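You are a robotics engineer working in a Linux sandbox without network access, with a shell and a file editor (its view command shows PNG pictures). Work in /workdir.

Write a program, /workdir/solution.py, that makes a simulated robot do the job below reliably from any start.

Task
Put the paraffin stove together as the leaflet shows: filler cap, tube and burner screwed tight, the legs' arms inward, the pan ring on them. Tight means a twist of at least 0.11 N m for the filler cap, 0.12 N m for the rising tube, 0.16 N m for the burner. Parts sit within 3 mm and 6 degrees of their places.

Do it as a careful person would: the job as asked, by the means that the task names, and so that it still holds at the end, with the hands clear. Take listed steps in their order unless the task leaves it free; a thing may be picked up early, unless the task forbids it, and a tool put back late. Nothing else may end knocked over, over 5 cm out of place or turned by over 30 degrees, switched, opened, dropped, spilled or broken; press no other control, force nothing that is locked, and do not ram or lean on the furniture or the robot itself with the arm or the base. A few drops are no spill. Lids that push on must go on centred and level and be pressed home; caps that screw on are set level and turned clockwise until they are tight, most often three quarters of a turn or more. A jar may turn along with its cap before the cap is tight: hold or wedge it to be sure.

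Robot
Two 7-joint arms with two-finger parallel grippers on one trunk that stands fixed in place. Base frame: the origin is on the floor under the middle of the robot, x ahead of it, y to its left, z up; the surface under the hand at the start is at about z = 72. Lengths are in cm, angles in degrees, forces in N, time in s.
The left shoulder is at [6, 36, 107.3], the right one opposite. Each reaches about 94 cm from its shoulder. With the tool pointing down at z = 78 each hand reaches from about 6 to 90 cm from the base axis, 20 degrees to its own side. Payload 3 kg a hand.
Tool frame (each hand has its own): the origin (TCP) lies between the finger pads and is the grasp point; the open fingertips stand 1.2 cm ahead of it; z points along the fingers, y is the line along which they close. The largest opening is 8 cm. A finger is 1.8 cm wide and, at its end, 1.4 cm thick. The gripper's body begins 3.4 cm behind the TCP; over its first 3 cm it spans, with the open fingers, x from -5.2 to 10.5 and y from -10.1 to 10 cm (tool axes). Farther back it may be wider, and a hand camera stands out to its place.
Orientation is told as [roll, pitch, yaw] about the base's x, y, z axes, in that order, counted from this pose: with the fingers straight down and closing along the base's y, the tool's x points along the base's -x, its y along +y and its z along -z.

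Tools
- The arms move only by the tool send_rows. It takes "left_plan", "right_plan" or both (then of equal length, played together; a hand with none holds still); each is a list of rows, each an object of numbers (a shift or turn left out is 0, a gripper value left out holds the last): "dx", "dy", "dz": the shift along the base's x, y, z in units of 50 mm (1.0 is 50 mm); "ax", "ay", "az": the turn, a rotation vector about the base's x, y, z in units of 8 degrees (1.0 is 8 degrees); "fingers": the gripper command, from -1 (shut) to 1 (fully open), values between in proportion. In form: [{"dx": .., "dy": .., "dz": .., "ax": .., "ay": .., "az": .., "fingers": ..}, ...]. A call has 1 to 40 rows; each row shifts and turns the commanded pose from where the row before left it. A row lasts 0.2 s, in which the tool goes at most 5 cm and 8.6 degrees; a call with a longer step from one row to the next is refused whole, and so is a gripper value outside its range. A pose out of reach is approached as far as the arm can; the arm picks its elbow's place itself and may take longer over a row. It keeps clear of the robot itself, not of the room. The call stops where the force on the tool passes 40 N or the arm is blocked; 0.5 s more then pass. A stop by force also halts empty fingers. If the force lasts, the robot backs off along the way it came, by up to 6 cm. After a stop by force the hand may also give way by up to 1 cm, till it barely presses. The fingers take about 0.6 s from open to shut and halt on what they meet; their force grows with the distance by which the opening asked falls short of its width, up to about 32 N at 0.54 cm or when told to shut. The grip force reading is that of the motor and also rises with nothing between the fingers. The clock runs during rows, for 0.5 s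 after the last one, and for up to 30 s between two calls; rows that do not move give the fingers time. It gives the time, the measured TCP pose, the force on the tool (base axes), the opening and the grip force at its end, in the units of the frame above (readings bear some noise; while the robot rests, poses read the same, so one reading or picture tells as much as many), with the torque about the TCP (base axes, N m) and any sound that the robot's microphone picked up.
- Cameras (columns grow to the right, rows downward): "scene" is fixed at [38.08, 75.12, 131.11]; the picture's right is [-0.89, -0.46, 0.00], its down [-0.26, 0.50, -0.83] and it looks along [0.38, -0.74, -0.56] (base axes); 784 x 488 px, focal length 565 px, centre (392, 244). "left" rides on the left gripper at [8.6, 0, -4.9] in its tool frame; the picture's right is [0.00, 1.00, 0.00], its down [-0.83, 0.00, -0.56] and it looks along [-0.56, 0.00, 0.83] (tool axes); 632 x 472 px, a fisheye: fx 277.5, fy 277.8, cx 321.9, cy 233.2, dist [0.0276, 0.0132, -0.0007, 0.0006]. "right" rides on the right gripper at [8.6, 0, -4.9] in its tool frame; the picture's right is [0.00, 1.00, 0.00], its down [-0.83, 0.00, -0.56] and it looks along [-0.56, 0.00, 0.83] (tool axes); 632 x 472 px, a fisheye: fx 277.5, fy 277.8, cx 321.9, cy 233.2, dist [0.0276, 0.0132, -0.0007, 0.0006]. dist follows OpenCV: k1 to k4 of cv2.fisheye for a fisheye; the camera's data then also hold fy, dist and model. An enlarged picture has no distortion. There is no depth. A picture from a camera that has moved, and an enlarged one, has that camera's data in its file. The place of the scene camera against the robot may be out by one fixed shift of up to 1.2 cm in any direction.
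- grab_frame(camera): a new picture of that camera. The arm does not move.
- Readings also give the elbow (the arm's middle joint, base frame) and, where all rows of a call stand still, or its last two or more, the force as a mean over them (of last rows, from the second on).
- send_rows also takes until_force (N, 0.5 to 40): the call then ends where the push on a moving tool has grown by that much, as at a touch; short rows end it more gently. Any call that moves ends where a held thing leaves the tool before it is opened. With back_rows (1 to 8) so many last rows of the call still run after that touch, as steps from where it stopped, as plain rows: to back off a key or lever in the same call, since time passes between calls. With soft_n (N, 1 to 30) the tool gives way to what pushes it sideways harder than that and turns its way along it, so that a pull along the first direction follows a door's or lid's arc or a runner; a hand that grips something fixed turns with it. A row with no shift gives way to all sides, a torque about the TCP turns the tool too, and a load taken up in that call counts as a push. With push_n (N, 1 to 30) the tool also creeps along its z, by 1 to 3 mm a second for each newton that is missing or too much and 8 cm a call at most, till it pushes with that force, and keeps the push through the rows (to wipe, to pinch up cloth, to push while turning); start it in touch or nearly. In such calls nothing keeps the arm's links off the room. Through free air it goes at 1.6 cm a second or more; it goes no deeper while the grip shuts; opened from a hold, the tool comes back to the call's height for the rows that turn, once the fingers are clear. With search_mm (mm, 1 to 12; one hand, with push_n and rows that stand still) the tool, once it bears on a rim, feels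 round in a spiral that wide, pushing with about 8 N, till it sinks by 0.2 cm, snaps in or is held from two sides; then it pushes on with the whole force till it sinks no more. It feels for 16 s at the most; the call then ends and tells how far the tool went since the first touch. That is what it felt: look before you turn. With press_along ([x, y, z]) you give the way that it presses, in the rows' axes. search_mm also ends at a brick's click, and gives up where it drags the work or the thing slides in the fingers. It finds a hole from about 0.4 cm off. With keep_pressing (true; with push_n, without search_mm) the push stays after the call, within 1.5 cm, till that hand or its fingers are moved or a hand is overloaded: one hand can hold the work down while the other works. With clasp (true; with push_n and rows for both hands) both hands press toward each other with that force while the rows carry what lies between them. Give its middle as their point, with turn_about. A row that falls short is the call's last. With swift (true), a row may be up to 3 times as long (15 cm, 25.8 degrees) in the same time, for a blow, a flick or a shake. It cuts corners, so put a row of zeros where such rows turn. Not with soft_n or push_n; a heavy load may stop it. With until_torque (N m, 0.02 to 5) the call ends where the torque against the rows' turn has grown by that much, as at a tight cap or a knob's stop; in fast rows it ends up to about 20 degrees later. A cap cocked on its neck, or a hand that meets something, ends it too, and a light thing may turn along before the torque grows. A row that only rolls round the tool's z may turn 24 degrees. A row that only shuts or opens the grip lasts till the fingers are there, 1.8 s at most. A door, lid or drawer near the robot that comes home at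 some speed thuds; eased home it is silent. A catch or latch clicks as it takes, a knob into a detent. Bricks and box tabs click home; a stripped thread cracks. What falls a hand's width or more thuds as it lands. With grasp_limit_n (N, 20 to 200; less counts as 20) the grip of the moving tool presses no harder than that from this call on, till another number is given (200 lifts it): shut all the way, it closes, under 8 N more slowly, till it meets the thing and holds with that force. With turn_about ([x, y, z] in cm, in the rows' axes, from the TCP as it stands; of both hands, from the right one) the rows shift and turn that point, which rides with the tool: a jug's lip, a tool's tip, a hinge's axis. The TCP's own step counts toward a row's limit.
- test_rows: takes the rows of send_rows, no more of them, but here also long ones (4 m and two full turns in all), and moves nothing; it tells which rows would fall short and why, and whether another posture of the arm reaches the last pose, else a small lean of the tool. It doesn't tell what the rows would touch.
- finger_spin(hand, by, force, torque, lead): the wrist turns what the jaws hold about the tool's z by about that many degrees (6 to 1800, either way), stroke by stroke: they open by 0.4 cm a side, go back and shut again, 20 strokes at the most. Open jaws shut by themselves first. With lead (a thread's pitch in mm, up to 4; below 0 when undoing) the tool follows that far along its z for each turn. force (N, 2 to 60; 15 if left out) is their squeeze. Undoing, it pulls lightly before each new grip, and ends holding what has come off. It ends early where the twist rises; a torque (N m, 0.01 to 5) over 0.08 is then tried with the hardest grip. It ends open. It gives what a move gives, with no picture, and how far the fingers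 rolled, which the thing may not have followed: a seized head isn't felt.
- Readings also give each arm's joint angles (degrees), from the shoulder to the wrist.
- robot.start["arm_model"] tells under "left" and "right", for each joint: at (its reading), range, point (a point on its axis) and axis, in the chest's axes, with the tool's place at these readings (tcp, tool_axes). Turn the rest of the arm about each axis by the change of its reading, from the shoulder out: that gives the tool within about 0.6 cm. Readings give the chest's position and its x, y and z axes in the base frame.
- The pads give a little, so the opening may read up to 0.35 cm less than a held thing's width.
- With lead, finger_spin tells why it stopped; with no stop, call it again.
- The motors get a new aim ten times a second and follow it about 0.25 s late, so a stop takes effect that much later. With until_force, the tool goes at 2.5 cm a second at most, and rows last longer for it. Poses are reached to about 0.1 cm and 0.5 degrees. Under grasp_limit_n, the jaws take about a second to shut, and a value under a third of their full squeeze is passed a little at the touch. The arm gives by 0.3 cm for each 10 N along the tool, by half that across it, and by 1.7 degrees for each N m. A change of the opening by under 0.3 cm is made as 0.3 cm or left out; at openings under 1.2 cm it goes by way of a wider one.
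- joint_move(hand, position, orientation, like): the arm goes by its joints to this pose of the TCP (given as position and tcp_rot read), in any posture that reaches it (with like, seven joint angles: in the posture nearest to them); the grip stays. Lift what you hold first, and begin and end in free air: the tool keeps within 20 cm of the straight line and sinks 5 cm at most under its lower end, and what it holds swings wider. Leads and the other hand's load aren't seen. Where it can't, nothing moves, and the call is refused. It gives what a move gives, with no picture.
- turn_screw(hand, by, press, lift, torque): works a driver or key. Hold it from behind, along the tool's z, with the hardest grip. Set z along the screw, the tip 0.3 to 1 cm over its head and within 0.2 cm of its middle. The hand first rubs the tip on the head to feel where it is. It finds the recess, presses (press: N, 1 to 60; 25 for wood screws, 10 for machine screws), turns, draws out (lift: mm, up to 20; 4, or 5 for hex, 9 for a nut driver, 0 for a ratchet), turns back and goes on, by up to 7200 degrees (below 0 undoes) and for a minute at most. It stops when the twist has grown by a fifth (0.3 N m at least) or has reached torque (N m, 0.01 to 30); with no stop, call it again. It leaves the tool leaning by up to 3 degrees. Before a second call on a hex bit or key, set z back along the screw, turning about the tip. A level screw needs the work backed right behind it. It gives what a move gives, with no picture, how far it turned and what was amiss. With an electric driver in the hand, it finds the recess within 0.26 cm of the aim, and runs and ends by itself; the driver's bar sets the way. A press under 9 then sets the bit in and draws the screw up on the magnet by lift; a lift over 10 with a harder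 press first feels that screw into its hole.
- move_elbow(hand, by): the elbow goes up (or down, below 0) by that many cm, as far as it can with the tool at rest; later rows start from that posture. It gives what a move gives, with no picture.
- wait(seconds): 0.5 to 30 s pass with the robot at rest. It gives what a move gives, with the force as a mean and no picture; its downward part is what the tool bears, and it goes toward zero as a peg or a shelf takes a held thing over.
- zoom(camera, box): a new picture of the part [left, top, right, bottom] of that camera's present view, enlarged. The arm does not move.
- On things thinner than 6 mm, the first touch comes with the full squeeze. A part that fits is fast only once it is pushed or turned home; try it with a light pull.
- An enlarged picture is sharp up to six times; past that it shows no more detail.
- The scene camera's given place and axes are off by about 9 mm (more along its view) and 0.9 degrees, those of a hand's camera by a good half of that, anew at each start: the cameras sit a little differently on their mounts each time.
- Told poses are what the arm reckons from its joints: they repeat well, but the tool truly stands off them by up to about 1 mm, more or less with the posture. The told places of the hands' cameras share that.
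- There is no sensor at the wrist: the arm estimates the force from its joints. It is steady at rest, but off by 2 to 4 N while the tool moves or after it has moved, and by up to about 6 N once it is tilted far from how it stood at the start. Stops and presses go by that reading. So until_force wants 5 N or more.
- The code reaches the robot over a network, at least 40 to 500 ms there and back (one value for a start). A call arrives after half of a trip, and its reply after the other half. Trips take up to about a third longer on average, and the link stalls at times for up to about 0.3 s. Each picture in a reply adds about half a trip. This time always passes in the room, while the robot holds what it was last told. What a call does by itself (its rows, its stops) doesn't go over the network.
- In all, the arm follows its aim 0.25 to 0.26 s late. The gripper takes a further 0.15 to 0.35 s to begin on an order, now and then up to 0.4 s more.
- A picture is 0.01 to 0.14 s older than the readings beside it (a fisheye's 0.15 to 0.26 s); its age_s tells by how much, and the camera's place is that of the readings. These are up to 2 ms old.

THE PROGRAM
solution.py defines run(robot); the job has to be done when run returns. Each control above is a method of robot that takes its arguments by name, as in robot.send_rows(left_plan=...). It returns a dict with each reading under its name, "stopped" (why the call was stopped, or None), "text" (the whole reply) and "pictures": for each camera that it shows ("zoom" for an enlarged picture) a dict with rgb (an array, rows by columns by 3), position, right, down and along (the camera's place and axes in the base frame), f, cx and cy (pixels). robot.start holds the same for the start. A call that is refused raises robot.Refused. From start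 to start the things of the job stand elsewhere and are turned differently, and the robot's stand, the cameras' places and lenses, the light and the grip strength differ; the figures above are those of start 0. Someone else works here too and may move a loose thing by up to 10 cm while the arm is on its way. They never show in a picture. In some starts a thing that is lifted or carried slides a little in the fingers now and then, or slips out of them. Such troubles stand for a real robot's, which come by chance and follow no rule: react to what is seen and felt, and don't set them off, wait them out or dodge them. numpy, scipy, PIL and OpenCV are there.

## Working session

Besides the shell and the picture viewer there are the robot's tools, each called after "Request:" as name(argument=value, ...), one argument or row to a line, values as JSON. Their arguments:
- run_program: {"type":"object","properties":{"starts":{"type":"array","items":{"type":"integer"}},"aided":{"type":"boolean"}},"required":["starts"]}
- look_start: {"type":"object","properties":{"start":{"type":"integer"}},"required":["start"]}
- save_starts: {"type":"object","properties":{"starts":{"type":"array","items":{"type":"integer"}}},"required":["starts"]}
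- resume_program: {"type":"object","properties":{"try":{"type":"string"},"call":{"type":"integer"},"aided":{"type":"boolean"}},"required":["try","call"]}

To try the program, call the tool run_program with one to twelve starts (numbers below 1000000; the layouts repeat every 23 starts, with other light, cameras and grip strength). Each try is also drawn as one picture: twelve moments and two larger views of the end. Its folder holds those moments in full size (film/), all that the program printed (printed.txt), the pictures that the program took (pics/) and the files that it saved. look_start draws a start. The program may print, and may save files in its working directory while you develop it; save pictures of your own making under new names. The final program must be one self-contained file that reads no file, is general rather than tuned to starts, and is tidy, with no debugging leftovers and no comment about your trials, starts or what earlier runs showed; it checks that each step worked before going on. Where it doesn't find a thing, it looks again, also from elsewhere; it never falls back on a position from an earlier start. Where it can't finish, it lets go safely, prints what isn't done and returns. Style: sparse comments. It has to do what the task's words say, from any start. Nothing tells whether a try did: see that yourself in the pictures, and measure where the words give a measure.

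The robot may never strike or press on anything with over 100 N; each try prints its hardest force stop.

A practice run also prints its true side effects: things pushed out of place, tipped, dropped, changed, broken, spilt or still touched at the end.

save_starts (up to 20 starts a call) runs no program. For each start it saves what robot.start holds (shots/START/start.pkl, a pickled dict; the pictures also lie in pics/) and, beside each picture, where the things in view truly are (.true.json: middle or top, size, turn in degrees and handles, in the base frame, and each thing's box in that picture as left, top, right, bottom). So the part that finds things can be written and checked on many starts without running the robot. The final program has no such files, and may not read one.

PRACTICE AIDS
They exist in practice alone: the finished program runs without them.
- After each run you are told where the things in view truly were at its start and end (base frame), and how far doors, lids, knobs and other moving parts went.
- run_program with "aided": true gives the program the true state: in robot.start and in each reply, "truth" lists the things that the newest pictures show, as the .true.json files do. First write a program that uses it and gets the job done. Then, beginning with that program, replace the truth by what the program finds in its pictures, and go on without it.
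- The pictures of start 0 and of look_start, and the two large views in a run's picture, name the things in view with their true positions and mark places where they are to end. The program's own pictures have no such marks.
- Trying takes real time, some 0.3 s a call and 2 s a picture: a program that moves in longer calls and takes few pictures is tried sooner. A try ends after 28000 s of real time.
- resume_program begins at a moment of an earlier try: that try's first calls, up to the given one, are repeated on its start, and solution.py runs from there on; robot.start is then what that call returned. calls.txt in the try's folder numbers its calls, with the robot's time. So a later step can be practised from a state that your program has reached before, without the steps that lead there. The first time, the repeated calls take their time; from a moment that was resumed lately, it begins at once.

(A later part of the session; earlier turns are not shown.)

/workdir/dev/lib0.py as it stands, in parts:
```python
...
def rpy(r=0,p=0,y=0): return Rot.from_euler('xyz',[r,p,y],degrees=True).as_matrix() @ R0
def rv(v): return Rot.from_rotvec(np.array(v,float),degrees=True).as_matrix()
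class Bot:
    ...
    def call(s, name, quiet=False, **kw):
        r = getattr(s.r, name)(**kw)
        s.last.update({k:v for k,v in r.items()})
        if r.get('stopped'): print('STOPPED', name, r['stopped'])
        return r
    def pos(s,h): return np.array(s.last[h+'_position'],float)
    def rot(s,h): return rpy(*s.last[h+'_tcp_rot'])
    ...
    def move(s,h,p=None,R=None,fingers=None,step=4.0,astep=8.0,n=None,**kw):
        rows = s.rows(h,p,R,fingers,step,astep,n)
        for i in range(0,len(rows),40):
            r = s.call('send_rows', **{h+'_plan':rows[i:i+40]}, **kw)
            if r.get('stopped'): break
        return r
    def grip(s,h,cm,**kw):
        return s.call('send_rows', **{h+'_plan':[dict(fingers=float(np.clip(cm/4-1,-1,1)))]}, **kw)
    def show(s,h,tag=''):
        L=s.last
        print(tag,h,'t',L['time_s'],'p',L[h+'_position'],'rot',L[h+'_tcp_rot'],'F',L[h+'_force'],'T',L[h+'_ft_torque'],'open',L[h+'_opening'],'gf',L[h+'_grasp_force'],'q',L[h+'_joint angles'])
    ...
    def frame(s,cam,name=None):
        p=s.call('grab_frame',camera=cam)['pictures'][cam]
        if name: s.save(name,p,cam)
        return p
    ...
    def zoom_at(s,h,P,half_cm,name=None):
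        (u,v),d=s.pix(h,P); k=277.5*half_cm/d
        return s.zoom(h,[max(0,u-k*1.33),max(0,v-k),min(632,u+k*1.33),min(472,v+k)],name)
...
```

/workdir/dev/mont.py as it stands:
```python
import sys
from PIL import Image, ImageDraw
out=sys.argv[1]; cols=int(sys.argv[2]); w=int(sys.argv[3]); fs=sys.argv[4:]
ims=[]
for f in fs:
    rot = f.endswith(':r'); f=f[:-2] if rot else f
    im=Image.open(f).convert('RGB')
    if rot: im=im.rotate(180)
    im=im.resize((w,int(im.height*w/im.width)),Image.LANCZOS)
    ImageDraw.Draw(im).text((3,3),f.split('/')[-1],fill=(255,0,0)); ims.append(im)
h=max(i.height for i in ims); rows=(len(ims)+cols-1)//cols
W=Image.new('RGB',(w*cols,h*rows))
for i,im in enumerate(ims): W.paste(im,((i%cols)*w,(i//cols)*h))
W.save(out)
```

View /tmp/m.png

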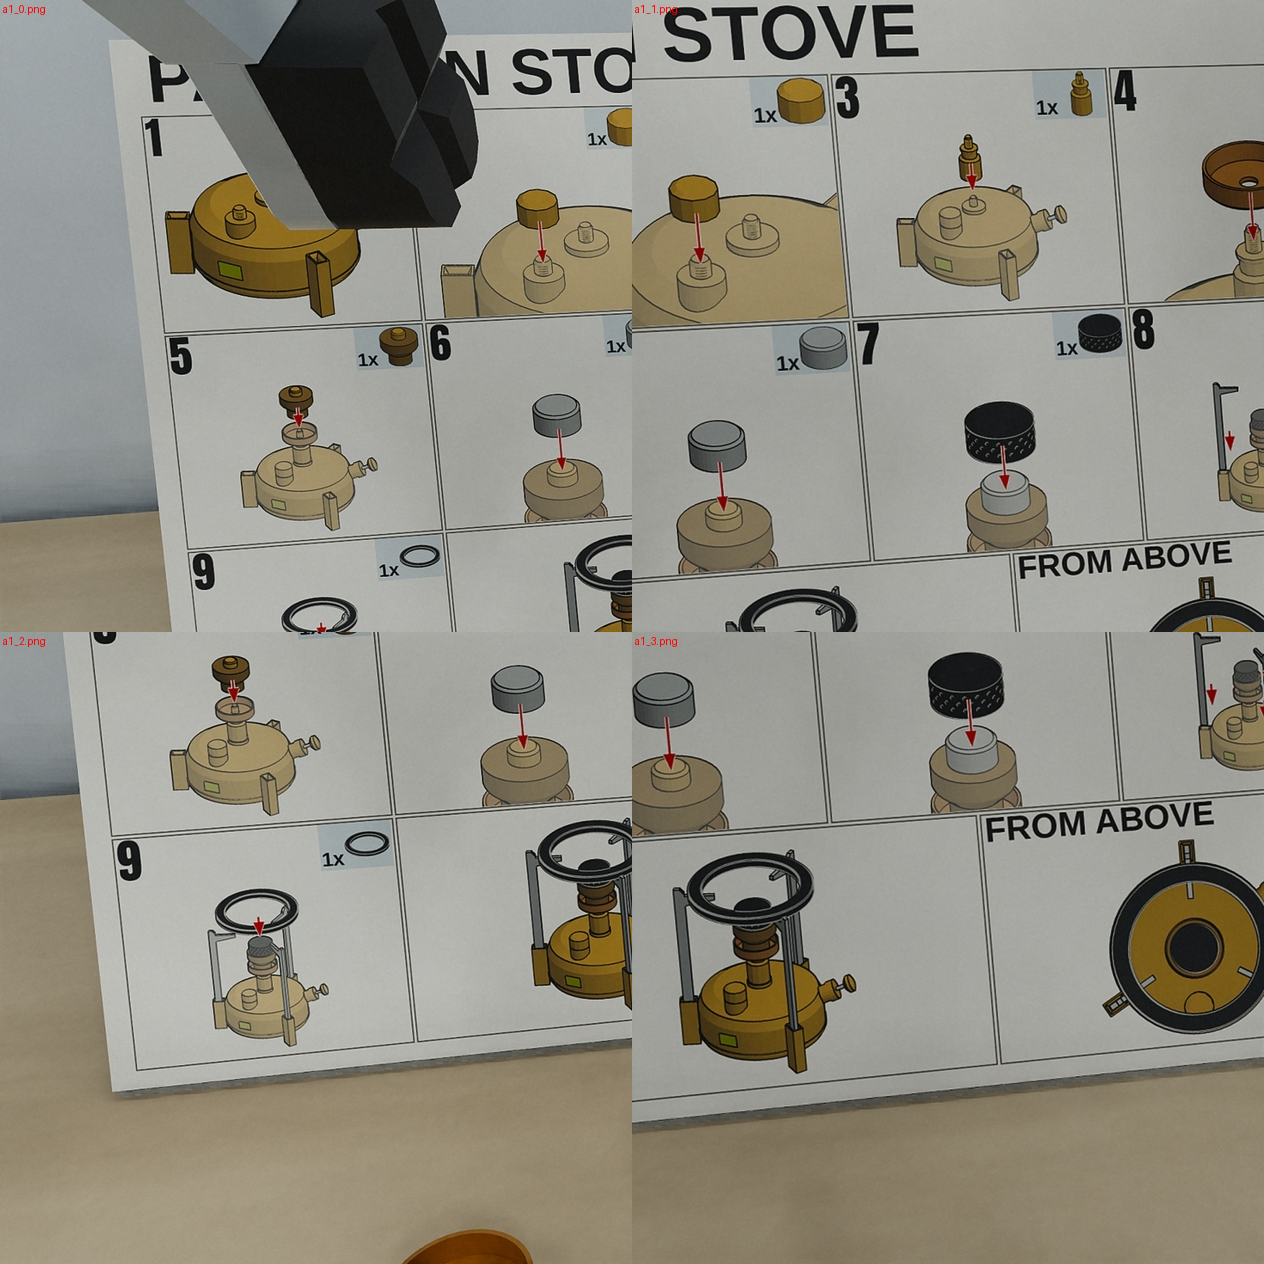

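View /tmp/m2.png

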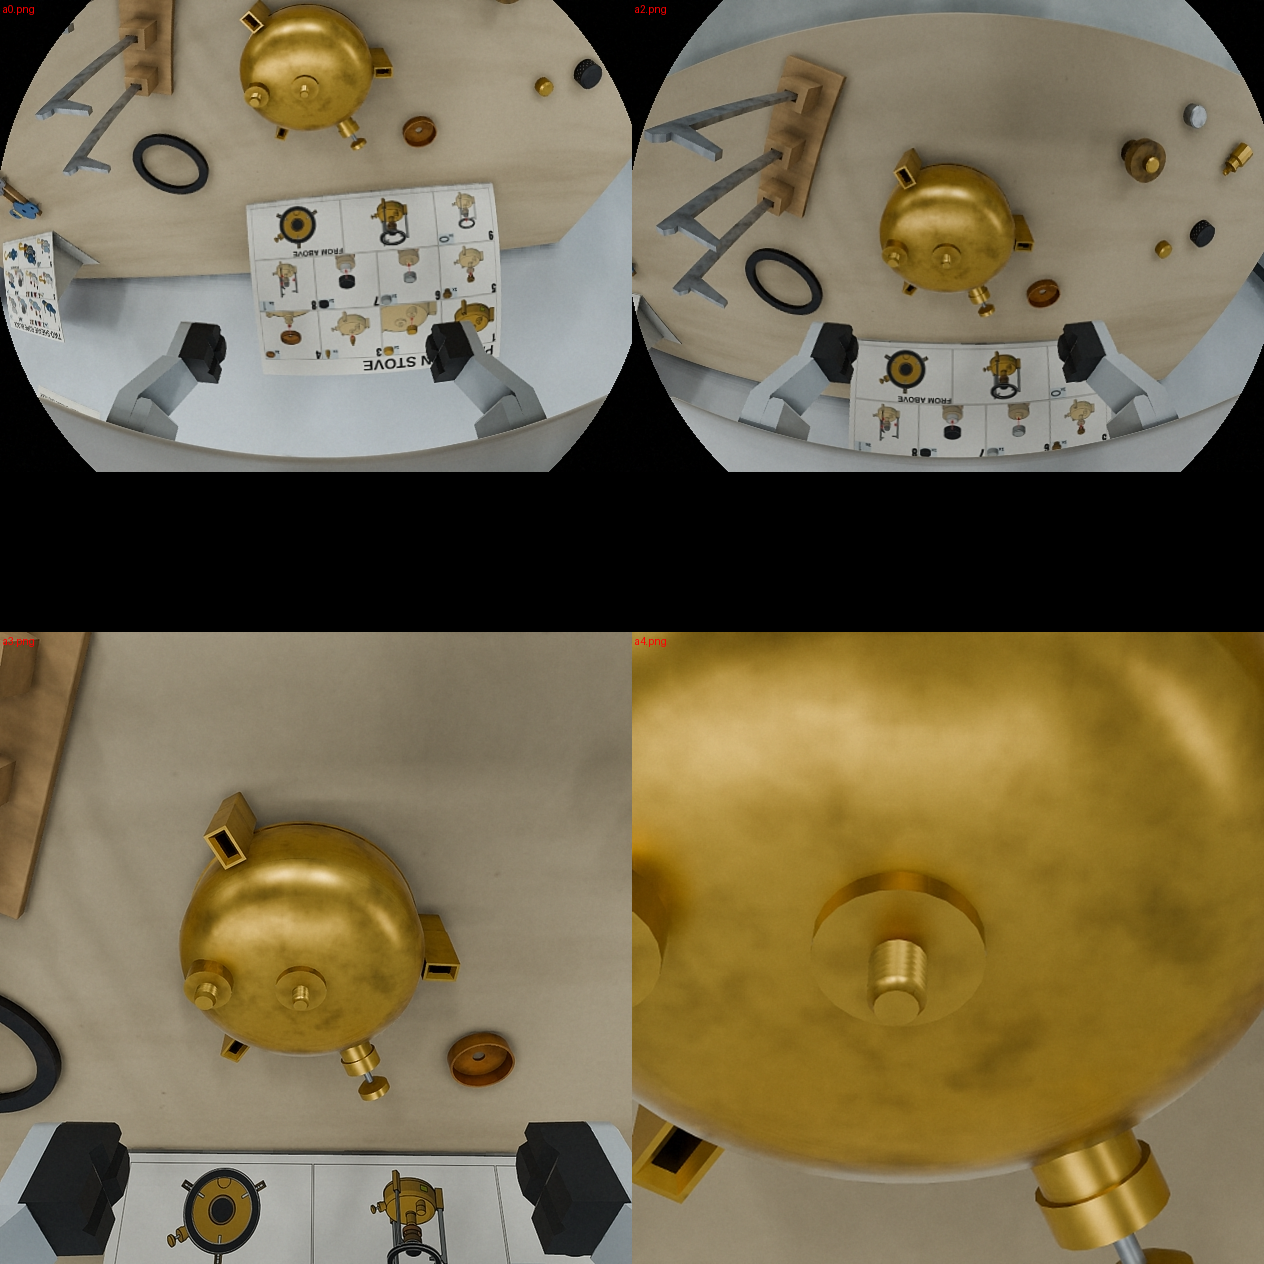

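```bash
cd /workdir/dev; cat > e2.py <<'EOF'
def look(b,h,P,dist,elev,az,half,name,off=0):
    """camera looks at P from elevation elev; az = tool yaw"""
    pitch=-(90-elev-34.2)+off
    R=rpy(0,pitch,az)
    d=Rot.from_euler('z',az,degrees=True).apply([np.cos(np.radians(elev)),0,-np.sin(np.radians(elev))])
    c=np.array(P)-dist*d
    p=c-R@np.array([8.6,0,-4.9])
    b.move(h,p,R); b.show(h,name)
    b.zoom_at(h,P,half,name)
def run(robot):
    b=Bot(robot); h='left'
    b.move(h,[62,30,90],rpy(0,0,0)); b.show(h)
    for o in [8,5,2.5,0]:
        b.grip(h,o); b.call('wait',seconds=0.5); b.show(h)
        b.frame(h,f'f{o}')
        for sgn in ([1,-1] if o>3 else [0]):
            b.zoom_at(h,b.pos(h)+b.rot(h)@np.array([0,sgn*(o/2+.7),0]),2.0 if sgn else 2.6,f'fz{o}_{sgn}')
    b.grip(h,8)
    for i in range(3):
        b.call('send_rows',left_plan=[dict(dx=0.0)]); b.show(h,'zero')
    for d in [0.01,0.01,0.01,0.01,-0.01,-0.01,-0.01,-0.01,0.04,-0.04]:
        b.call('send_rows',left_plan=[dict(dx=d)]); b.show(h,f'dx{d}')
    for d in [0.02,0.02,0.02,0.02,-0.02,-0.02,-0.02,-0.02]:
        b.call('send_rows',left_plan=[dict(ay=d)]); b.show(h,f'ay{d}')
    for i in range(4):
        b.move(h,[62,30,90],rpy(0,0,0)); b.show(h,'fix')
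    for nm,P in [('tube',[68.6,41.3,73.1]),('inner',[64.7,32.2,72.6]),('burner',[69.8,25.1,74]),('outer',[79.5,41.2,72.9]),('filler',[82.2,34.8,72.7]),('cup',[89.1,18.4,72.6])]:
        for k,(el,az) in enumerate([(45,0),(50,52 if nm=='tube' else -50)]):
            look(b,h,P,17,el,az,2.8,f'{nm}{k}')
EOF
cat lib0.py e2.py > ../solution.py
```

```text
(no output)
```

Request:
run_program(
  starts=[0],
  aided=true,
)

```text
start 0: the program ran to its end; ended at 75 s after 69 calls; force stops 0; side effects: none; picture: runs/004_start0/film.png
truly, at the start (base frame, cm): stove tank middle [78.4, 7.0, 76.0], turned -3.0 degrees; stove leg middle [64.7, -5.0, 80.8], turned -119.0 degrees; stove leg middle [69.6, -7.6, 80.8], turned -119.0 degrees; stove leg middle [74.4, -10.2, 80.8], turned -119.0 degrees; pan ring middle [88.5, -17.6, 72.4], turned 167.0 degrees; spirit cup middle [89.1, 18.4, 72.6], turned 178.0 degrees; inner burner cap middle [64.7, 32.2, 72.6], turned -153.0 degrees; outer burner cap middle [79.5, 41.2, 72.9], turned 3.0 degrees; filler cap middle [82.2, 34.8, 72.7], turned 178.0 degrees; rising tube middle [68.6, 41.3, 73.1], turned -38.0 degrees; burner middle [69.8, 25.1, 74.0], turned -50.0 degrees; leg holder middle [69.1, -9.0, 73.8], turned -119.0 degrees
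truly, at the end (base frame, cm): stove tank middle [78.4, 7.0, 76.0], turned -3.0 degrees; stove leg middle [64.7, -5.0, 80.8], turned -119.0 degrees; stove leg middle [69.6, -7.6, 80.8], turned -119.0 degrees; stove leg middle [74.4, -10.2, 80.8], turned -119.0 degrees; pan ring middle [88.5, -17.6, 72.4], turned 167.0 degrees; spirit cup middle [89.1, 18.4, 72.6], turned 178.0 degrees; inner burner cap middle [64.7, 32.2, 72.6], turned -153.0 degrees; outer burner cap middle [79.5, 41.2, 72.9], turned 3.0 degrees; filler cap middle [82.2, 34.8, 72.7], turned 178.0 degrees; rising tube middle [68.6, 41.3, 73.1], turned -38.0 degrees; burner middle [69.8, 25.1, 74.0], turned -50.0 degrees; leaflet middle [110.1, 11.5, 85.3], turned -91.0 degrees; leg holder middle [69.1, -9.0, 73.8], turned -119.0 degrees
30.0, 90.01] rot [0.0, 0.0, 0.0] F [1.7, -1.6, -0.7] T [0.15, 0.1, -0.18] open 8.01 gf 0.0 q [2.3, 16.5, 3.8, 124.3, -1.7, 39.2, 7.3]
fix left t 41.4 p [62.01, 30.0, 90.01] rot [0.0, 0.0, 0.0] F [1.9, -1.8, -0.7] T [0.16, 0.12, -0.18] open 8.01 gf 0.1 q [2.3, 16.5, 3.8, 124.3, -1.7, 39.2, 7.3]
fix left t 42.3 p [62.01, 30.0, 90.01] rot [0.0, 0.0, 0.0] F [1.7, -1.7, -0.7] T [0.16, 0.09, -0.18] open 8.01 gf 0.0 q [2.3, 16.5, 3.8, 124.3, -1.7, 39.2, 7.3]
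tube0 left t 43.9 p [65.95, 41.29, 82.03] rot [-0.2, -10.6, -0.2] F [-0.2, -2.0, -0.6] T [0.12, -0.08, -0.11] open 8.01 gf 0.1 q [-7.9, 29.2, 2.7, 123.1, 0.1, 17.3, -6.0]
tube1 left t 46.7 p [67.43, 39.73, 82.06] rot [0.1, -6.0, 52.4] F [-0.1, -0.8, 0.0] T [0.05, 0.01, 0.0] open 8.01 gf 0.0 q [12.1, 32.7, -14.9, 115.3, 6.5, 29.4, 46.7]
inner0 left t 49.6 p [62.03, 32.12, 81.4] rot [0.1, -11.0, -0.2] F [-0.7, 0.6, -0.8] T [-0.01, -0.15, -0.01] open 8.01 gf 0.0 q [4.0, 25.6, -0.3, 131.5, -3.2, 11.9, 6.7]
inner1 left t 52.4 p [63.53, 33.76, 81.6] rot [0.0, -5.6, -50.1] F [-0.6, -1.3, -0.4] T [0.1, -0.17, 0.02] open 8.01 gf 0.0 q [-16.7, 28.9, 17.4, 123.9, -9.3, 25.1, -43.5]
burner0 left t 55.2 p [67.16, 25.08, 82.76] rot [-0.2, -10.7, 0.4] F [-0.7, 1.0, -1.5] T [-0.1, -0.13, -0.09] open 8.01 gf 0.1 q [10.0, 30.3, 0.0, 119.1, -5.2, 20.1, 15.1]
burner1 left t 58.0 p [68.53, 26.47, 83.09] rot [0.2, -6.0, -50.4] F [-0.5, -1.9, -0.5] T [0.14, -0.09, -0.04] open 8.01 gf 0.0 q [-8.3, 33.8, 16.7, 112.1, -9.8, 31.3, -37.0]
outer0 left t 60.9 p [76.86, 41.23, 81.69] rot [0.0, -10.8, 0.1] F [-0.6, -0.6, -1.1] T [0.07, -0.12, 0.06] open 8.01 gf 0.0 q [-6.2, 43.3, 2.0, 97.1, -1.1, 28.8, -3.7]
outer1 left t 63.6 p [78.26, 42.72, 81.86] rot [0.0, -5.9, -49.9] F [0.0, -2.1, -1.4] T [0.1, 0.06, 0.03] open 8.01 gf 0.0 q [-18.1, 49.2, 14.8, 85.1, -8.9, 43.9, -52.2]
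filler0 left t 66.3 p [79.53, 34.77, 81.55] rot [0.2, -10.8, 0.0] F [0.5, -0.1, -0.9] T [-0.12, -0.03, -0.16] open 8.01 gf 0.0 q [-0.2, 47.3, 1.3, 89.7, -2.4, 32.2, 2.6]
filler1 left t 69.0 p [80.96, 36.12, 81.62] rot [-0.3, -5.5, -50.2] F [0.4, -0.7, -0.4] T [0.05, 0.09, -0.06] open 8.01 gf 0.1 q [-11.6, 53.9, 14.4, 76.7, -9.4, 47.7, -47.3]
cup0 left t 71.8 p [86.41, 18.55, 81.52] rot [0.4, -10.9, 0.2] F [0.1, -0.6, -1.4] T [0.03, -0.14, -0.02] open 8.01 gf 0.0 q [12.2, 67.4, 0.9, 51.9, -4.6, 50.3, 15.3]
cup1 left t 74.1 p [87.3, 19.29, 81.57] rot [0.3, -7.7, -32.2] F [-0.2, -1.7, -1.3] T [0.11, -0.07, 0.01] open 8.01 gf 0.1 q [9.2, 80.0, 6.7, 27.8, -4.4, 65.1, -20.7]
```

```bash
cd /workdir/runs/004_start0; cut -c1-170 printed.txt;  python3 ../../dev/mont.py /tmp/m.png 3 560 fz8_-1.png fz8_1.png fz5_-1.png fz5_1.png fz2.5_0.png fz0_0.png; python3 ../../dev/mont.py /tmp/m2.png 4 450 tube?.png:r tube0.png inner?.png burner?.png outer?.png filler?.png cup?.png 2>/dev/null || python3 ../../dev/mont.py /tmp/m2.png 4 450 tube?.png inner?.png burner?.png outer?.png filler?.png cup?.png
```

```text
 left t 1.8 p [61.97, 29.98, 90.09] rot [0.0, 0.1, 0.0] F [-0.9, -2.2, -0.8] T [0.16, -0.26, -0.08] open 8.01 gf 0.1 q [2.3, 16.5, 3.9, 124.3, -1.7, 39.4, 7.3]
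 left t 4.0 p [61.97, 30.0, 90.01] rot [0.0, 0.0, 0.0] F [-0.9, -1.7, -1.0] T [0.13, -0.25, -0.07] open 8.01 gf 0.1 q [2.3, 16.5, 3.9, 124.4, -1.7, 39.2, 7.3]
 left t 8.3 p [61.97, 30.0, 90.0] rot [0.0, 0.0, 0.0] F [-0.7, -1.7, -0.8] T [0.13, -0.22, -0.07] open 5.01 gf 0.0 q [2.3, 16.5, 3.9, 124.4, -1.7, 39.2, 7.3]
 left t 12.6 p [61.97, 30.0, 90.0] rot [0.0, 0.0, 0.0] F [-0.6, -1.7, -0.9] T [0.13, -0.22, -0.07] open 2.49 gf 0.0 q [2.3, 16.5, 3.9, 124.4, -1.7, 39.2, 7.3]
 left t 16.3 p [61.97, 30.0, 90.0] rot [0.0, 0.0, 0.0] F [-0.9, -1.7, -0.8] T [0.13, -0.24, -0.07] open 0.0 gf 24.6 q [2.3, 16.5, 3.9, 124.4, -1.7, 39.2, 7.3]
zero left t 19.8 p [61.97, 30.0, 90.0] rot [0.0, 0.0, 0.0] F [-0.8, -1.9, -1.0] T [0.14, -0.24, -0.07] open 8.01 gf 0.1 q [2.3, 16.5, 3.9, 124.4, -1.7, 39.2, 7.3]
zero left t 20.8 p [61.97, 30.0, 90.0] rot [0.0, 0.0, 0.0] F [-0.8, -1.7, -0.9] T [0.12, -0.24, -0.07] open 8.01 gf 0.1 q [2.3, 16.5, 3.9, 124.4, -1.7, 39.2, 7.3]
zero left t 21.7 p [61.97, 30.0, 90.0] rot [0.0, 0.0, 0.0] F [-0.9, -1.8, -0.8] T [0.13, -0.24, -0.07] open 8.01 gf 0.1 q [2.3, 16.5, 3.9, 124.4, -1.7, 39.2, 7.3]
dx0.01 left t 22.8 p [62.08, 29.95, 89.99] rot [0.0, 0.0, 0.0] F [-1.6, -1.6, -1.4] T [0.14, -0.33, -0.09] open 8.01 gf 0.1 q [2.3, 16.7, 3.9, 124.1, -1.7, 39.3, 7.4]
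dx0.01 left t 23.7 p [62.05, 29.96, 90.02] rot [0.0, 0.0, 0.0] F [-1.4, -1.6, -1.2] T [0.15, -0.26, -0.11] open 8.01 gf 0.0 q [2.3, 16.6, 3.8, 124.2, -1.7, 39.3, 7.4]
dx0.01 left t 24.6 p [62.14, 30.03, 90.04] rot [0.0, 0.0, 0.0] F [-1.5, -1.0, -0.9] T [0.11, -0.28, -0.1] open 8.01 gf 0.1 q [2.3, 16.7, 3.8, 124.0, -1.7, 39.3, 7.3]
dx0.01 left t 25.5 p [62.19, 29.91, 90.01] rot [0.0, 0.0, 0.0] F [-0.6, -0.5, -0.6] T [0.07, -0.18, -0.11] open 8.01 gf 0.0 q [2.3, 16.8, 3.9, 123.9, -1.7, 39.4, 7.4]
dx-0.01 left t 26.5 p [62.19, 29.92, 90.01] rot [0.0, 0.0, 0.0] F [-0.5, -0.5, -0.5] T [0.06, -0.17, -0.12] open 8.01 gf 0.1 q [2.3, 16.8, 3.9, 123.9, -1.7, 39.4, 7.4]
dx-0.01 left t 27.4 p [62.12, 29.94, 90.0] rot [0.0, 0.0, 0.0] F [-0.2, -1.5, -0.6] T [0.17, -0.12, -0.12] open 8.01 gf 0.1 q [2.3, 16.6, 3.9, 124.1, -1.7, 39.3, 7.4]
dx-0.01 left t 28.4 p [62.11, 29.93, 89.98] rot [0.0, 0.0, 0.0] F [-0.5, -1.0, -0.5] T [0.11, -0.14, -0.1] open 8.01 gf 0.1 q [2.3, 16.7, 3.9, 124.1, -1.7, 39.3, 7.4]
dx-0.01 left t 29.3 p [61.97, 29.98, 89.99] rot [0.0, 0.0, 0.0] F [1.0, -1.2, -1.3] T [0.18, 0.02, -0.13] open 8.01 gf 0.0 q [2.3, 16.5, 3.8, 124.4, -1.7, 39.2, 7.3]
dx0.04 left t 30.2 p [62.18, 29.97, 90.01] rot [0.0, 0.0, 0.0] F [0.4, -1.4, -1.7] T [0.07, -0.06, -0.12] open 8.01 gf 0.0 q [2.3, 16.8, 3.8, 123.9, -1.7, 39.4, 7.3]
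dx-0.04 left t 31.2 p [61.96, 29.99, 90.0] rot [0.0, 0.0, 0.0] F [0.8, -1.0, -0.6] T [0.08, -0.01, -0.17] open 8.01 gf 0.0 q [2.3, 16.5, 3.8, 124.4, -1.7, 39.1, 7.4]
ay0.02 left t 32.1 p [61.95, 30.0, 89.99] rot [0.0, 0.0, 0.0] F [0.7, -0.8, -0.5] T [0.06, 0.0, -0.17] open 8.01 gf 0.0 q [2.3, 16.5, 3.8, 124.4, -1.7, 39.2, 7.3]
ay0.02 left t 33.0 p [61.95, 30.0, 89.99] rot [0.0, 0.0, 0.0] F [0.8, -0.9, -0.6] T [0.07, 0.0, -0.17] open 8.01 gf 0.0 q [2.3, 16.5, 3.8, 124.4, -1.7, 39.2, 7.3]
ay0.02 left t 34.0 p [61.96, 30.0, 89.98] rot [-0.2, 0.5, 0.0] F [0.8, -1.8, -0.6] T [0.2, 0.01, -0.17] open 8.01 gf 0.1 q [2.1, 16.6, 4.0, 124.1, -1.3, 39.8, 7.0]
ay0.02 left t 34.9 p [61.96, 30.0, 89.99] rot [-0.2, 0.5, 0.0] F [0.5, -1.9, -0.2] T [0.21, -0.02, -0.17] open 8.01 gf 0.1 q [2.1, 16.6, 4.0, 124.1, -1.3, 39.8, 7.0]
ay-0.02 left t 35.8 p [61.96, 30.0, 89.99] rot [-0.2, 0.5, 0.0] F [0.7, -1.7, -0.5] T [0.19, 0.0, -0.17] open 8.01 gf 0.1 q [2.1, 16.6, 4.0, 124.1, -1.3, 39.8, 7.0]
ay-0.02 left t 36.7 p [61.96, 30.0, 89.99] rot [-0.2, 0.5, 0.0] F [0.3, -1.9, -0.4] T [0.22, -0.03, -0.17] open 8.01 gf 0.0 q [2.1, 16.6, 4.0, 124.1, -1.3, 39.8, 7.0]
ay-0.02 left t 37.7 p [61.96, 29.98, 90.0] rot [0.0, 0.0, 0.0] F [1.6, -1.7, -0.1] T [0.21, 0.08, -0.18] open 8.01 gf 0.1 q [2.3, 16.5, 3.9, 124.4, -1.7, 39.2, 7.4]
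ay-0.02 left t 38.6 p [61.95, 29.99, 89.99] rot [0.0, 0.0, 0.0] F [2.0, -1.7, -0.2] T [0.21, 0.11, -0.19] open 8.01 gf 0.1 q [2.3, 16.5, 3.8, 124.4, -1.7, 39.2, 7.3]
fix left t 39.5 p [62.0, 30.02, 89.99] rot [0.0, 0.0, 0.0] F [1.6, -1.7, -0.6] T [0.16, 0.09, -0.18] open 8.01 gf 0.0 q [2.3, 16.6, 3.8, 124.3, -1.7, 39.2, 7.3]
fix left t 40.5 p [62.01, 30.0, 90.01] rot [0.0, 0.0, 0.0] F [1.7, -1.6, -0.7] T [0.15, 0.1, -0.18] open 8.01 gf 0.0 q [2.3, 16.5, 3.8, 124.3, -1.7, 39.2, 7.3]
fix left t 41.4 p [62.01, 30.0, 90.01] rot [0.0, 0.0, 0.0] F [1.9, -1.8, -0.7] T [0.16, 0.12, -0.18] open 8.01 gf 0.1 q [2.3, 16.5, 3.8, 124.3, -1.7, 39.2, 7.3]
fix left t 42.3 p [62.01, 30.0, 90.01] rot [0.0, 0.0, 0.0] F [1.7, -1.7, -0.7] T [0.16, 0.09, -0.18] open 8.01 gf 0.0 q [2.3, 16.5, 3.8, 124.3, -1.7, 39.2, 7.3]
tube0 left t 43.9 p [65.95, 41.29, 82.03] rot [-0.2, -10.6, -0.2] F [-0.2, -2.0, -0.6] T [0.12, -0.08, -0.11] open 8.01 gf 0.1 q [-7.9, 29.2, 2.7, 123.1, 0.1, 17.3, -6.0]
tube1 left t 46.7 p [67.43, 39.73, 82.06] rot [0.1, -6.0, 52.4] F [-0.1, -0.8, 0.0] T [0.05, 0.01, 0.0] open 8.01 gf 0.0 q [12.1, 32.7, -14.9, 115.3, 6.5, 29.4, 46.7]
inner0 left t 49.6 p [62.03, 32.12, 81.4] rot [0.1, -11.0, -0.2] F [-0.7, 0.6, -0.8] T [-0.01, -0.15, -0.01] open 8.01 gf 0.0 q [4.0, 25.6, -0.3, 131.5, -3.2, 11.9, 6.7]
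inner1 left t 52.4 p [63.53, 33.76, 81.6] rot [0.0, -5.6, -50.1] F [-0.6, -1.3, -0.4] T [0.1, -0.17, 0.02] open 8.01 gf 0.0 q [-16.7, 28.9, 17.4, 123.9, -9.3, 25.1, -43.5
burner0 left t 55.2 p [67.16, 25.08, 82.76] rot [-0.2, -10.7, 0.4] F [-0.7, 1.0, -1.5] T [-0.1, -0.13, -0.09] open 8.01 gf 0.1 q [10.0, 30.3, 0.0, 119.1, -5.2, 20.1, 15.1
burner1 left t 58.0 p [68.53, 26.47, 83.09] rot [0.2, -6.0, -50.4] F [-0.5, -1.9, -0.5] T [0.14, -0.09, -0.04] open 8.01 gf 0.0 q [-8.3, 33.8, 16.7, 112.1, -9.8, 31.3, -3
outer0 left t 60.9 p [76.86, 41.23, 81.69] rot [0.0, -10.8, 0.1] F [-0.6, -0.6, -1.1] T [0.07, -0.12, 0.06] open 8.01 gf 0.0 q [-6.2, 43.3, 2.0, 97.1, -1.1, 28.8, -3.7]
outer1 left t 63.6 p [78.26, 42.72, 81.86] rot [0.0, -5.9, -49.9] F [0.0, -2.1, -1.4] T [0.1, 0.06, 0.03] open 8.01 gf 0.0 q [-18.1, 49.2, 14.8, 85.1, -8.9, 43.9, -52.2]
filler0 left t 66.3 p [79.53, 34.77, 81.55] rot [0.2, -10.8, 0.0] F [0.5, -0.1, -0.9] T [-0.12, -0.03, -0.16] open 8.01 gf 0.0 q [-0.2, 47.3, 1.3, 89.7, -2.4, 32.2, 2.6]
filler1 left t 69.0 p [80.96, 36.12, 81.62] rot [-0.3, -5.5, -50.2] F [0.4, -0.7, -0.4] T [0.05, 0.09, -0.06] open 8.01 gf 0.1 q [-11.6, 53.9, 14.4, 76.7, -9.4, 47.7, -47
cup0 left t 71.8 p [86.41, 18.55, 81.52] rot [0.4, -10.9, 0.2] F [0.1, -0.6, -1.4] T [0.03, -0.14, -0.02] open 8.01 gf 0.0 q [12.2, 67.4, 0.9, 51.9, -4.6, 50.3, 15.3]
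cup1 left t 74.1 p [87.3, 19.29, 81.57] rot [0.3, -7.7, -32.2] F [-0.2, -1.7, -1.3] T [0.11, -0.07, 0.01] open 8.01 gf 0.1 q [9.2, 80.0, 6.7, 27.8, -4.4, 65.1, -20.7]
```

View /tmp/m.png

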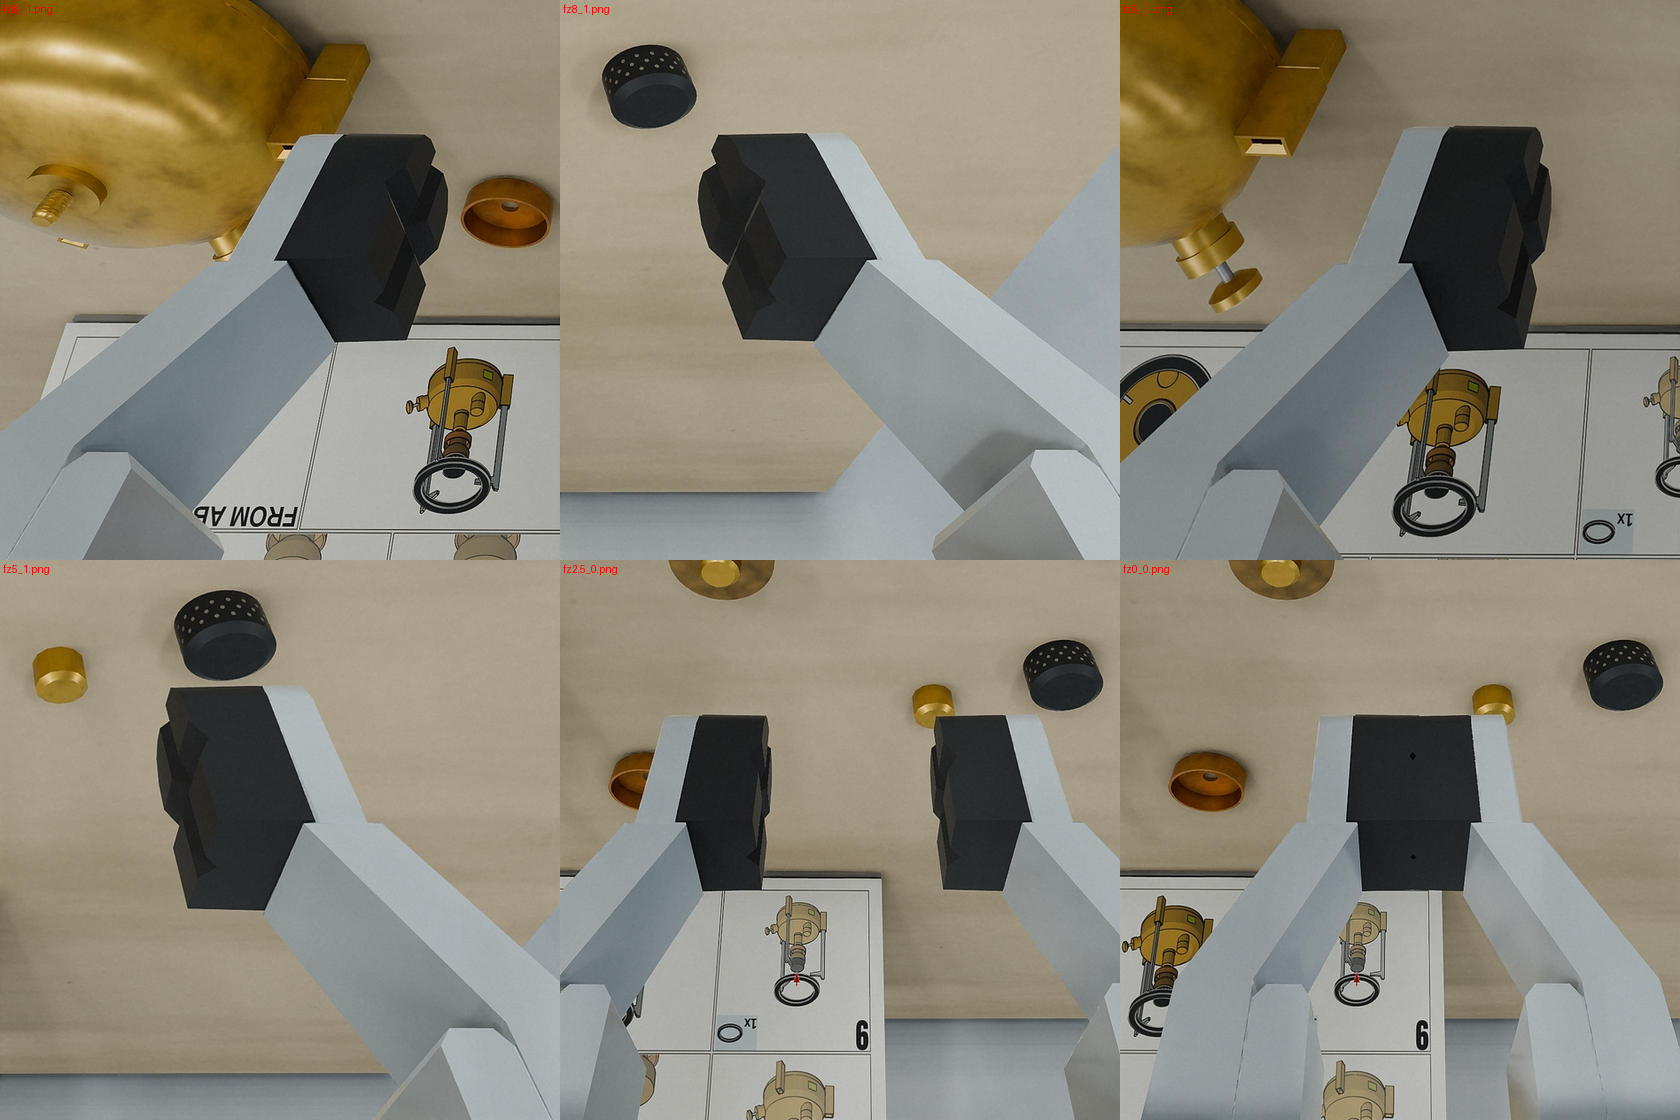

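View /tmp/m2.png

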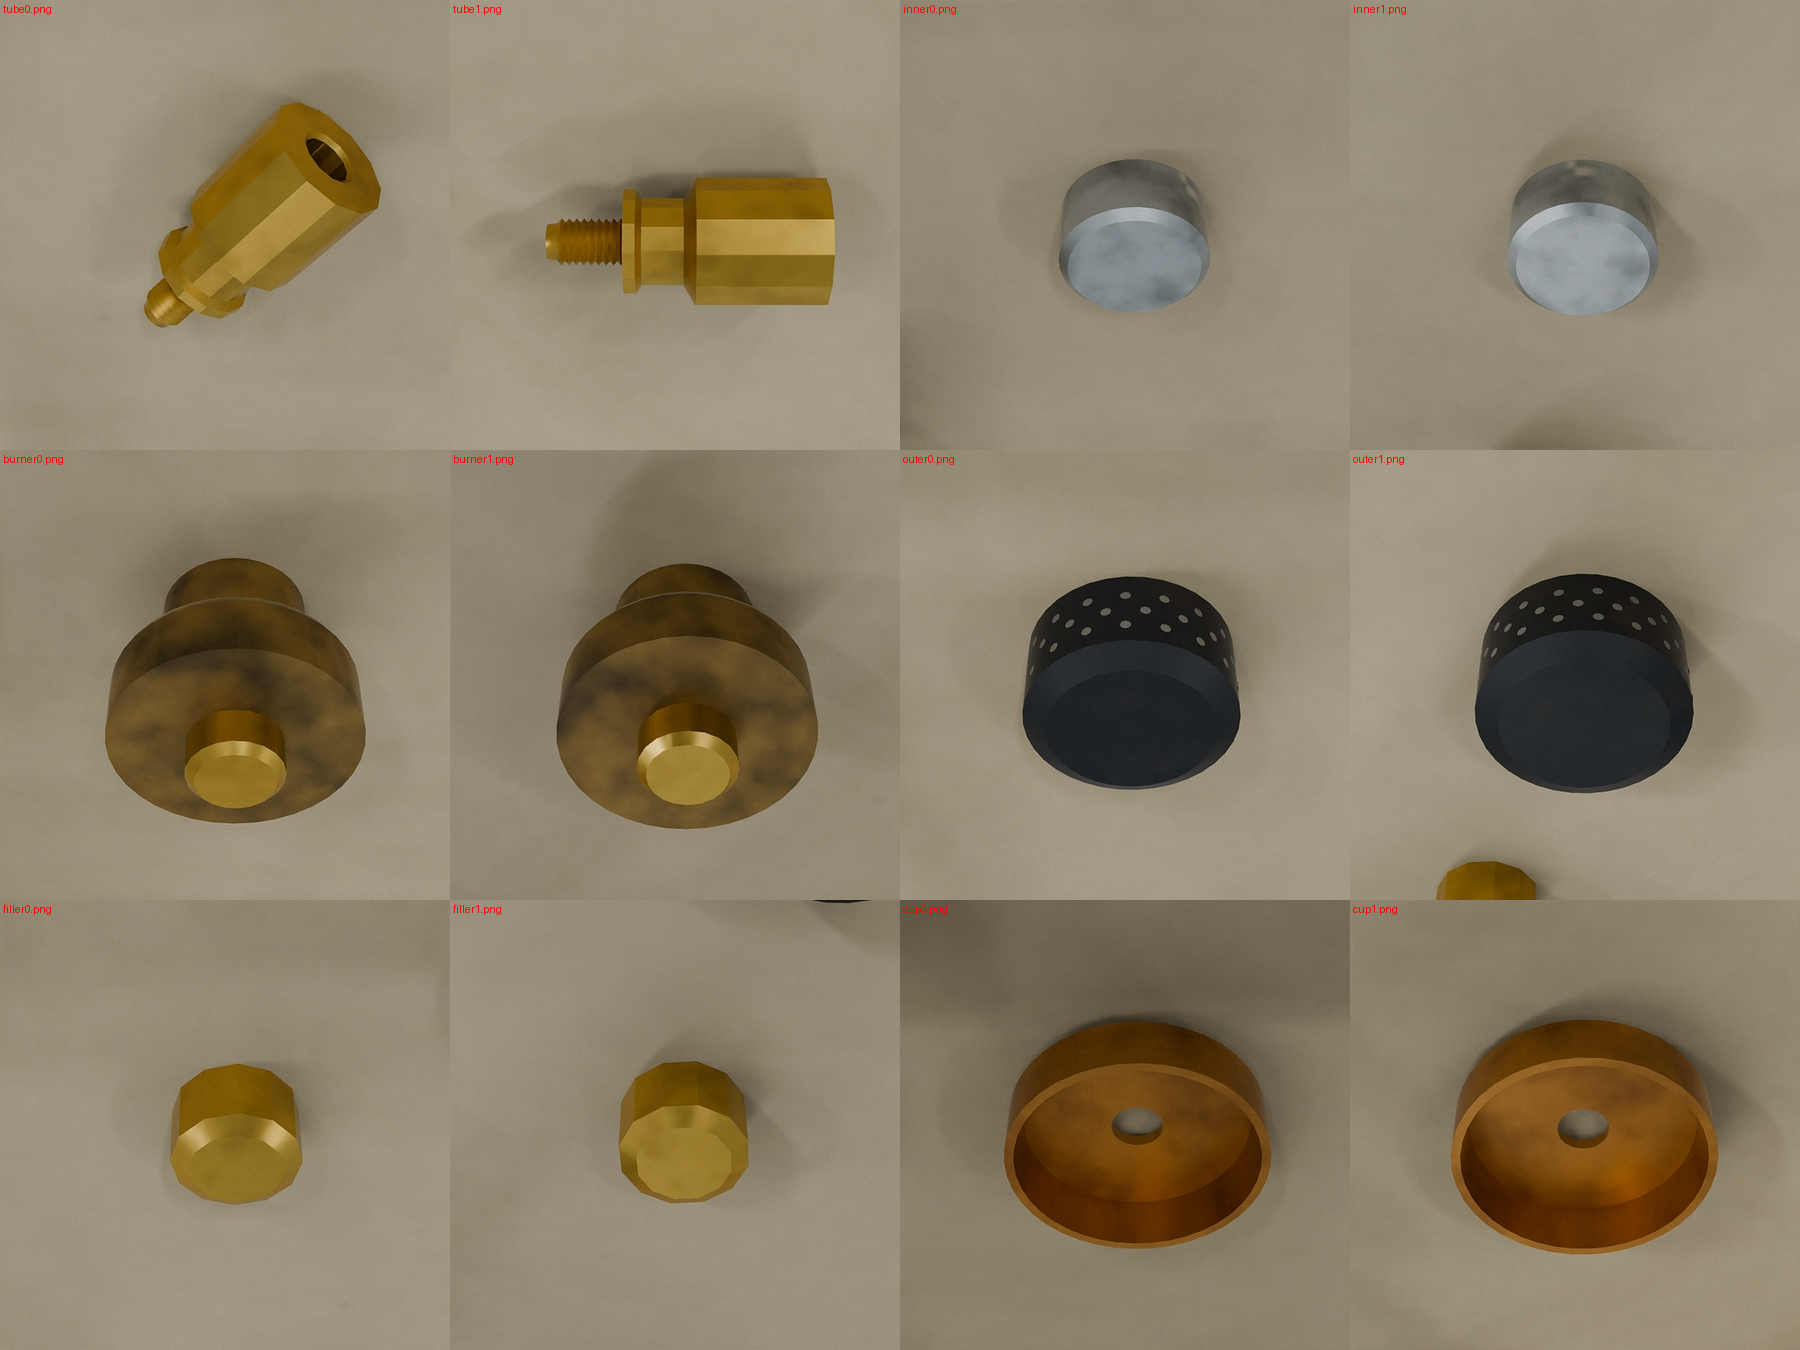

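```bash
cd /workdir/dev; ls . ../runs; cat > e3.py <<'EOF'
def look(b,h,P,dist,elev,az,half,name,off=0,roll=0):
    pitch=-(90-elev-34.2)+off
    R=rpy(0,pitch,az)
    d=Rot.from_euler('z',az,degrees=True).apply([np.cos(np.radians(elev)),0,-np.sin(np.radians(elev))])
    R=rv(d*roll)@R
    c=np.array(P)-dist*d
    p=c-R@np.array([8.6,0,-4.9])
    b.move(h,p,R); b.call('wait',seconds=0.5); print(name, b.pos(h), b.last[h+'_tcp_rot'])
    if half: b.zoom_at(h,P,half,name)
def run(robot):
    b=Bot(robot); h='left'
    b.move('right',[55,-35,110],rpy(0,0,0))
    b.move(h,[66,14,103],rpy(0,0,0))
    T=[77.3,7,77]
    for k,(el,az,off,roll) in enumerate([(70,0,0,0),(55,-50,0,0),(60,-100,0,0),(60,45,0,0),(40,-20,0,0),(80,-20,-15,0)]):
        look(b,h,T,24,el,az,9,f'tank{k}',off,roll)
        if k in(0,1,4): b.zoom_at(h,[77.3,5,79],4,f'tankz{k}')
    L=[104,11.5,82]
    for k,(el,az,off,roll) in enumerate([(40,0,0,0),(40,-25,0,0),(35,-10,0,35),(35,-10,0,-35),(30,0,20,0),(50,-15,-10,0),(30,-30,15,20),(40,10,10,-20)]):
        look(b,h,L,38,el,az,14,f'leaf{k}',off,roll)
    # legs from the side
    b.move(h,[62,20,100],rpy(0,0,0))
    G=[64.7,-5,82]
    for k,(el,az) in enumerate([(30,-29),(35,-60),(45,-5)]):
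        look(b,h,G,26,el,az,9,f'leg{k}')
        b.zoom_at(h,[64.7,-5,88],3,f'legz{k}')
        b.zoom_at(h,[64.2,-6,75],4,f'legf{k}')
    b.move(h,[55,25,105],rpy(0,0,0))
    b.move('right',[62,-22,102],rpy(0,0,0))
    b.move(h,[62,18,108],rpy(0,-56,-90)); b.call('wait',seconds=0.5); b.zoom_at(h,[62,-22,114],17,'hand0')
    b.move('right',[62,-22,102],rpy(0,0,-90)); b.call('wait',seconds=0.5); b.zoom_at(h,[62,-22,114],17,'hand1')
    b.move(h,[55,25,105],rpy(0,0,0))
    h='right'
    for k,(el,az) in enumerate([(45,10),(60,-30)]):
        look(b,h,[88.5,-17.6,72.5],30,el,az,7.5,f'ring{k}')
    for sgn in [1,-1]:
        b.zoom_at(h,b.pos(h)+b.rot(h)@np.array([0,sgn*4.7,0]),2.0,f'rfz8_{sgn}')
EOF
cat lib0.py e3.py > ../solution.py
```

```text
.:
e1.py
e2.py
lib0.py
mont.py

../runs:
002_start0
003_start0
004_start0
```

Request:
run_program(
  starts=[0],
  aided=true,
)

```text
start 0: the program ran to its end; ended at 111 s after 80 calls; force stops 0; side effects: none; picture: runs/005_start0/film.png
truly, at the start (base frame, cm): stove tank middle [78.4, 7.0, 76.0], turned -3.0 degrees; stove leg middle [64.7, -5.0, 80.8], turned -119.0 degrees; stove leg middle [69.6, -7.6, 80.8], turned -119.0 degrees; stove leg middle [74.4, -10.2, 80.8], turned -119.0 degrees; pan ring middle [88.5, -17.6, 72.4], turned 167.0 degrees; spirit cup middle [89.1, 18.4, 72.6], turned 178.0 degrees; inner burner cap middle [64.7, 32.2, 72.6], turned -153.0 degrees; outer burner cap middle [79.5, 41.2, 72.9], turned 3.0 degrees; filler cap middle [82.2, 34.8, 72.7], turned 178.0 degrees; rising tube middle [68.6, 41.3, 73.1], turned -38.0 degrees; burner middle [69.8, 25.1, 74.0], turned -50.0 degrees; leg holder middle [69.1, -9.0, 73.8], turned -119.0 degrees
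truly, at the end (base frame, cm): stove tank middle [78.4, 7.0, 76.0], turned -3.0 degrees; stove leg middle [64.7, -5.0, 80.8], turned -119.0 degrees; stove leg middle [69.6, -7.6, 80.8], turned -119.0 degrees; stove leg middle [74.4, -10.2, 80.8], turned -119.0 degrees; pan ring middle [88.5, -17.6, 72.4], turned 167.0 degrees; spirit cup middle [89.1, 18.4, 72.6], turned 178.0 degrees; inner burner cap middle [64.7, 32.2, 72.6], turned -153.0 degrees; outer burner cap middle [79.5, 41.2, 72.9], turned 3.0 degrees; filler cap middle [82.2, 34.8, 72.7], turned 178.0 degrees; rising tube middle [68.6, 41.3, 73.1], turned -38.0 degrees; burner middle [69.8, 25.1, 74.0], turned -50.0 degrees; leg holder middle [69.1, -9.0, 73.8], turned -119.0 degrees; leaflet middle [110.1, 11.5, 85.3], turned -91.0 degrees
tank0 [75.91  7.22 92.91] [-0.3, 13.7, -0.1]
tank1 [73.97 10.96 91.91] [0.1, -0.9, -49.9]
tank2 [77.96 10.7  92.23] [-0.1, 4.3, -99.9]
tank3 [74.55  4.29 92.2 ] [0.2, 4.2, 44.8]
tank4 [69.07  9.96 90.09] [-0.1, -15.8, -19.9]
tank5 [78.65  6.45 93.65] [0.1, 5.0, -20.1]
leaf0 [ 84.52  11.48 104.05] [-0.5, -15.7, 0.3]
leaf1 [ 86.34  19.7  104.11] [0.3, -16.0, -25.1]
leaf2 [ 82.1   12.94 101.54] [28.8, -13.5, -39.4]
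leaf3 [ 83.02  17.77 101.68] [-28.7, -13.2, 19.1]
leaf4 [80.11 11.57 96.94] [0.2, -6.1, 0.2]
leaf5 [ 86.13  13.85 104.56] [-0.5, -12.1, -9.9]
leaf6 [83.22 22.7  97.74] [17.4, -9.0, -42.9]
leaf7 [ 84.     8.94 102.33] [-14.9, -3.9, 24.0]
leg0 [53.73  1.35 94.37] [0.3, -25.9, -29.2]
leg1 [58.91  5.02 95.35] [-0.2, -21.1, -59.8]
leg2 [55.73 -4.26 97.18] [0.1, -10.6, -5.1]
ring0 [ 76.82 -19.67  90.44] [0.1, -10.7, 9.8]
ring1 [ 82.45 -14.44  92.93] [0.2, 3.9, -28.8]
```

```bash
cd /workdir/runs/005_start0; python3 ../../dev/mont.py /tmp/m.png 4 450 leg0.png:r legz0.png:r legf0.png:r legz1.png:r hand0.png:r hand1.png:r ring0.png:r tank4.png:r tank0.png tankz1.png:r tank2.png leaf2.png
```

```text
(no output)
```

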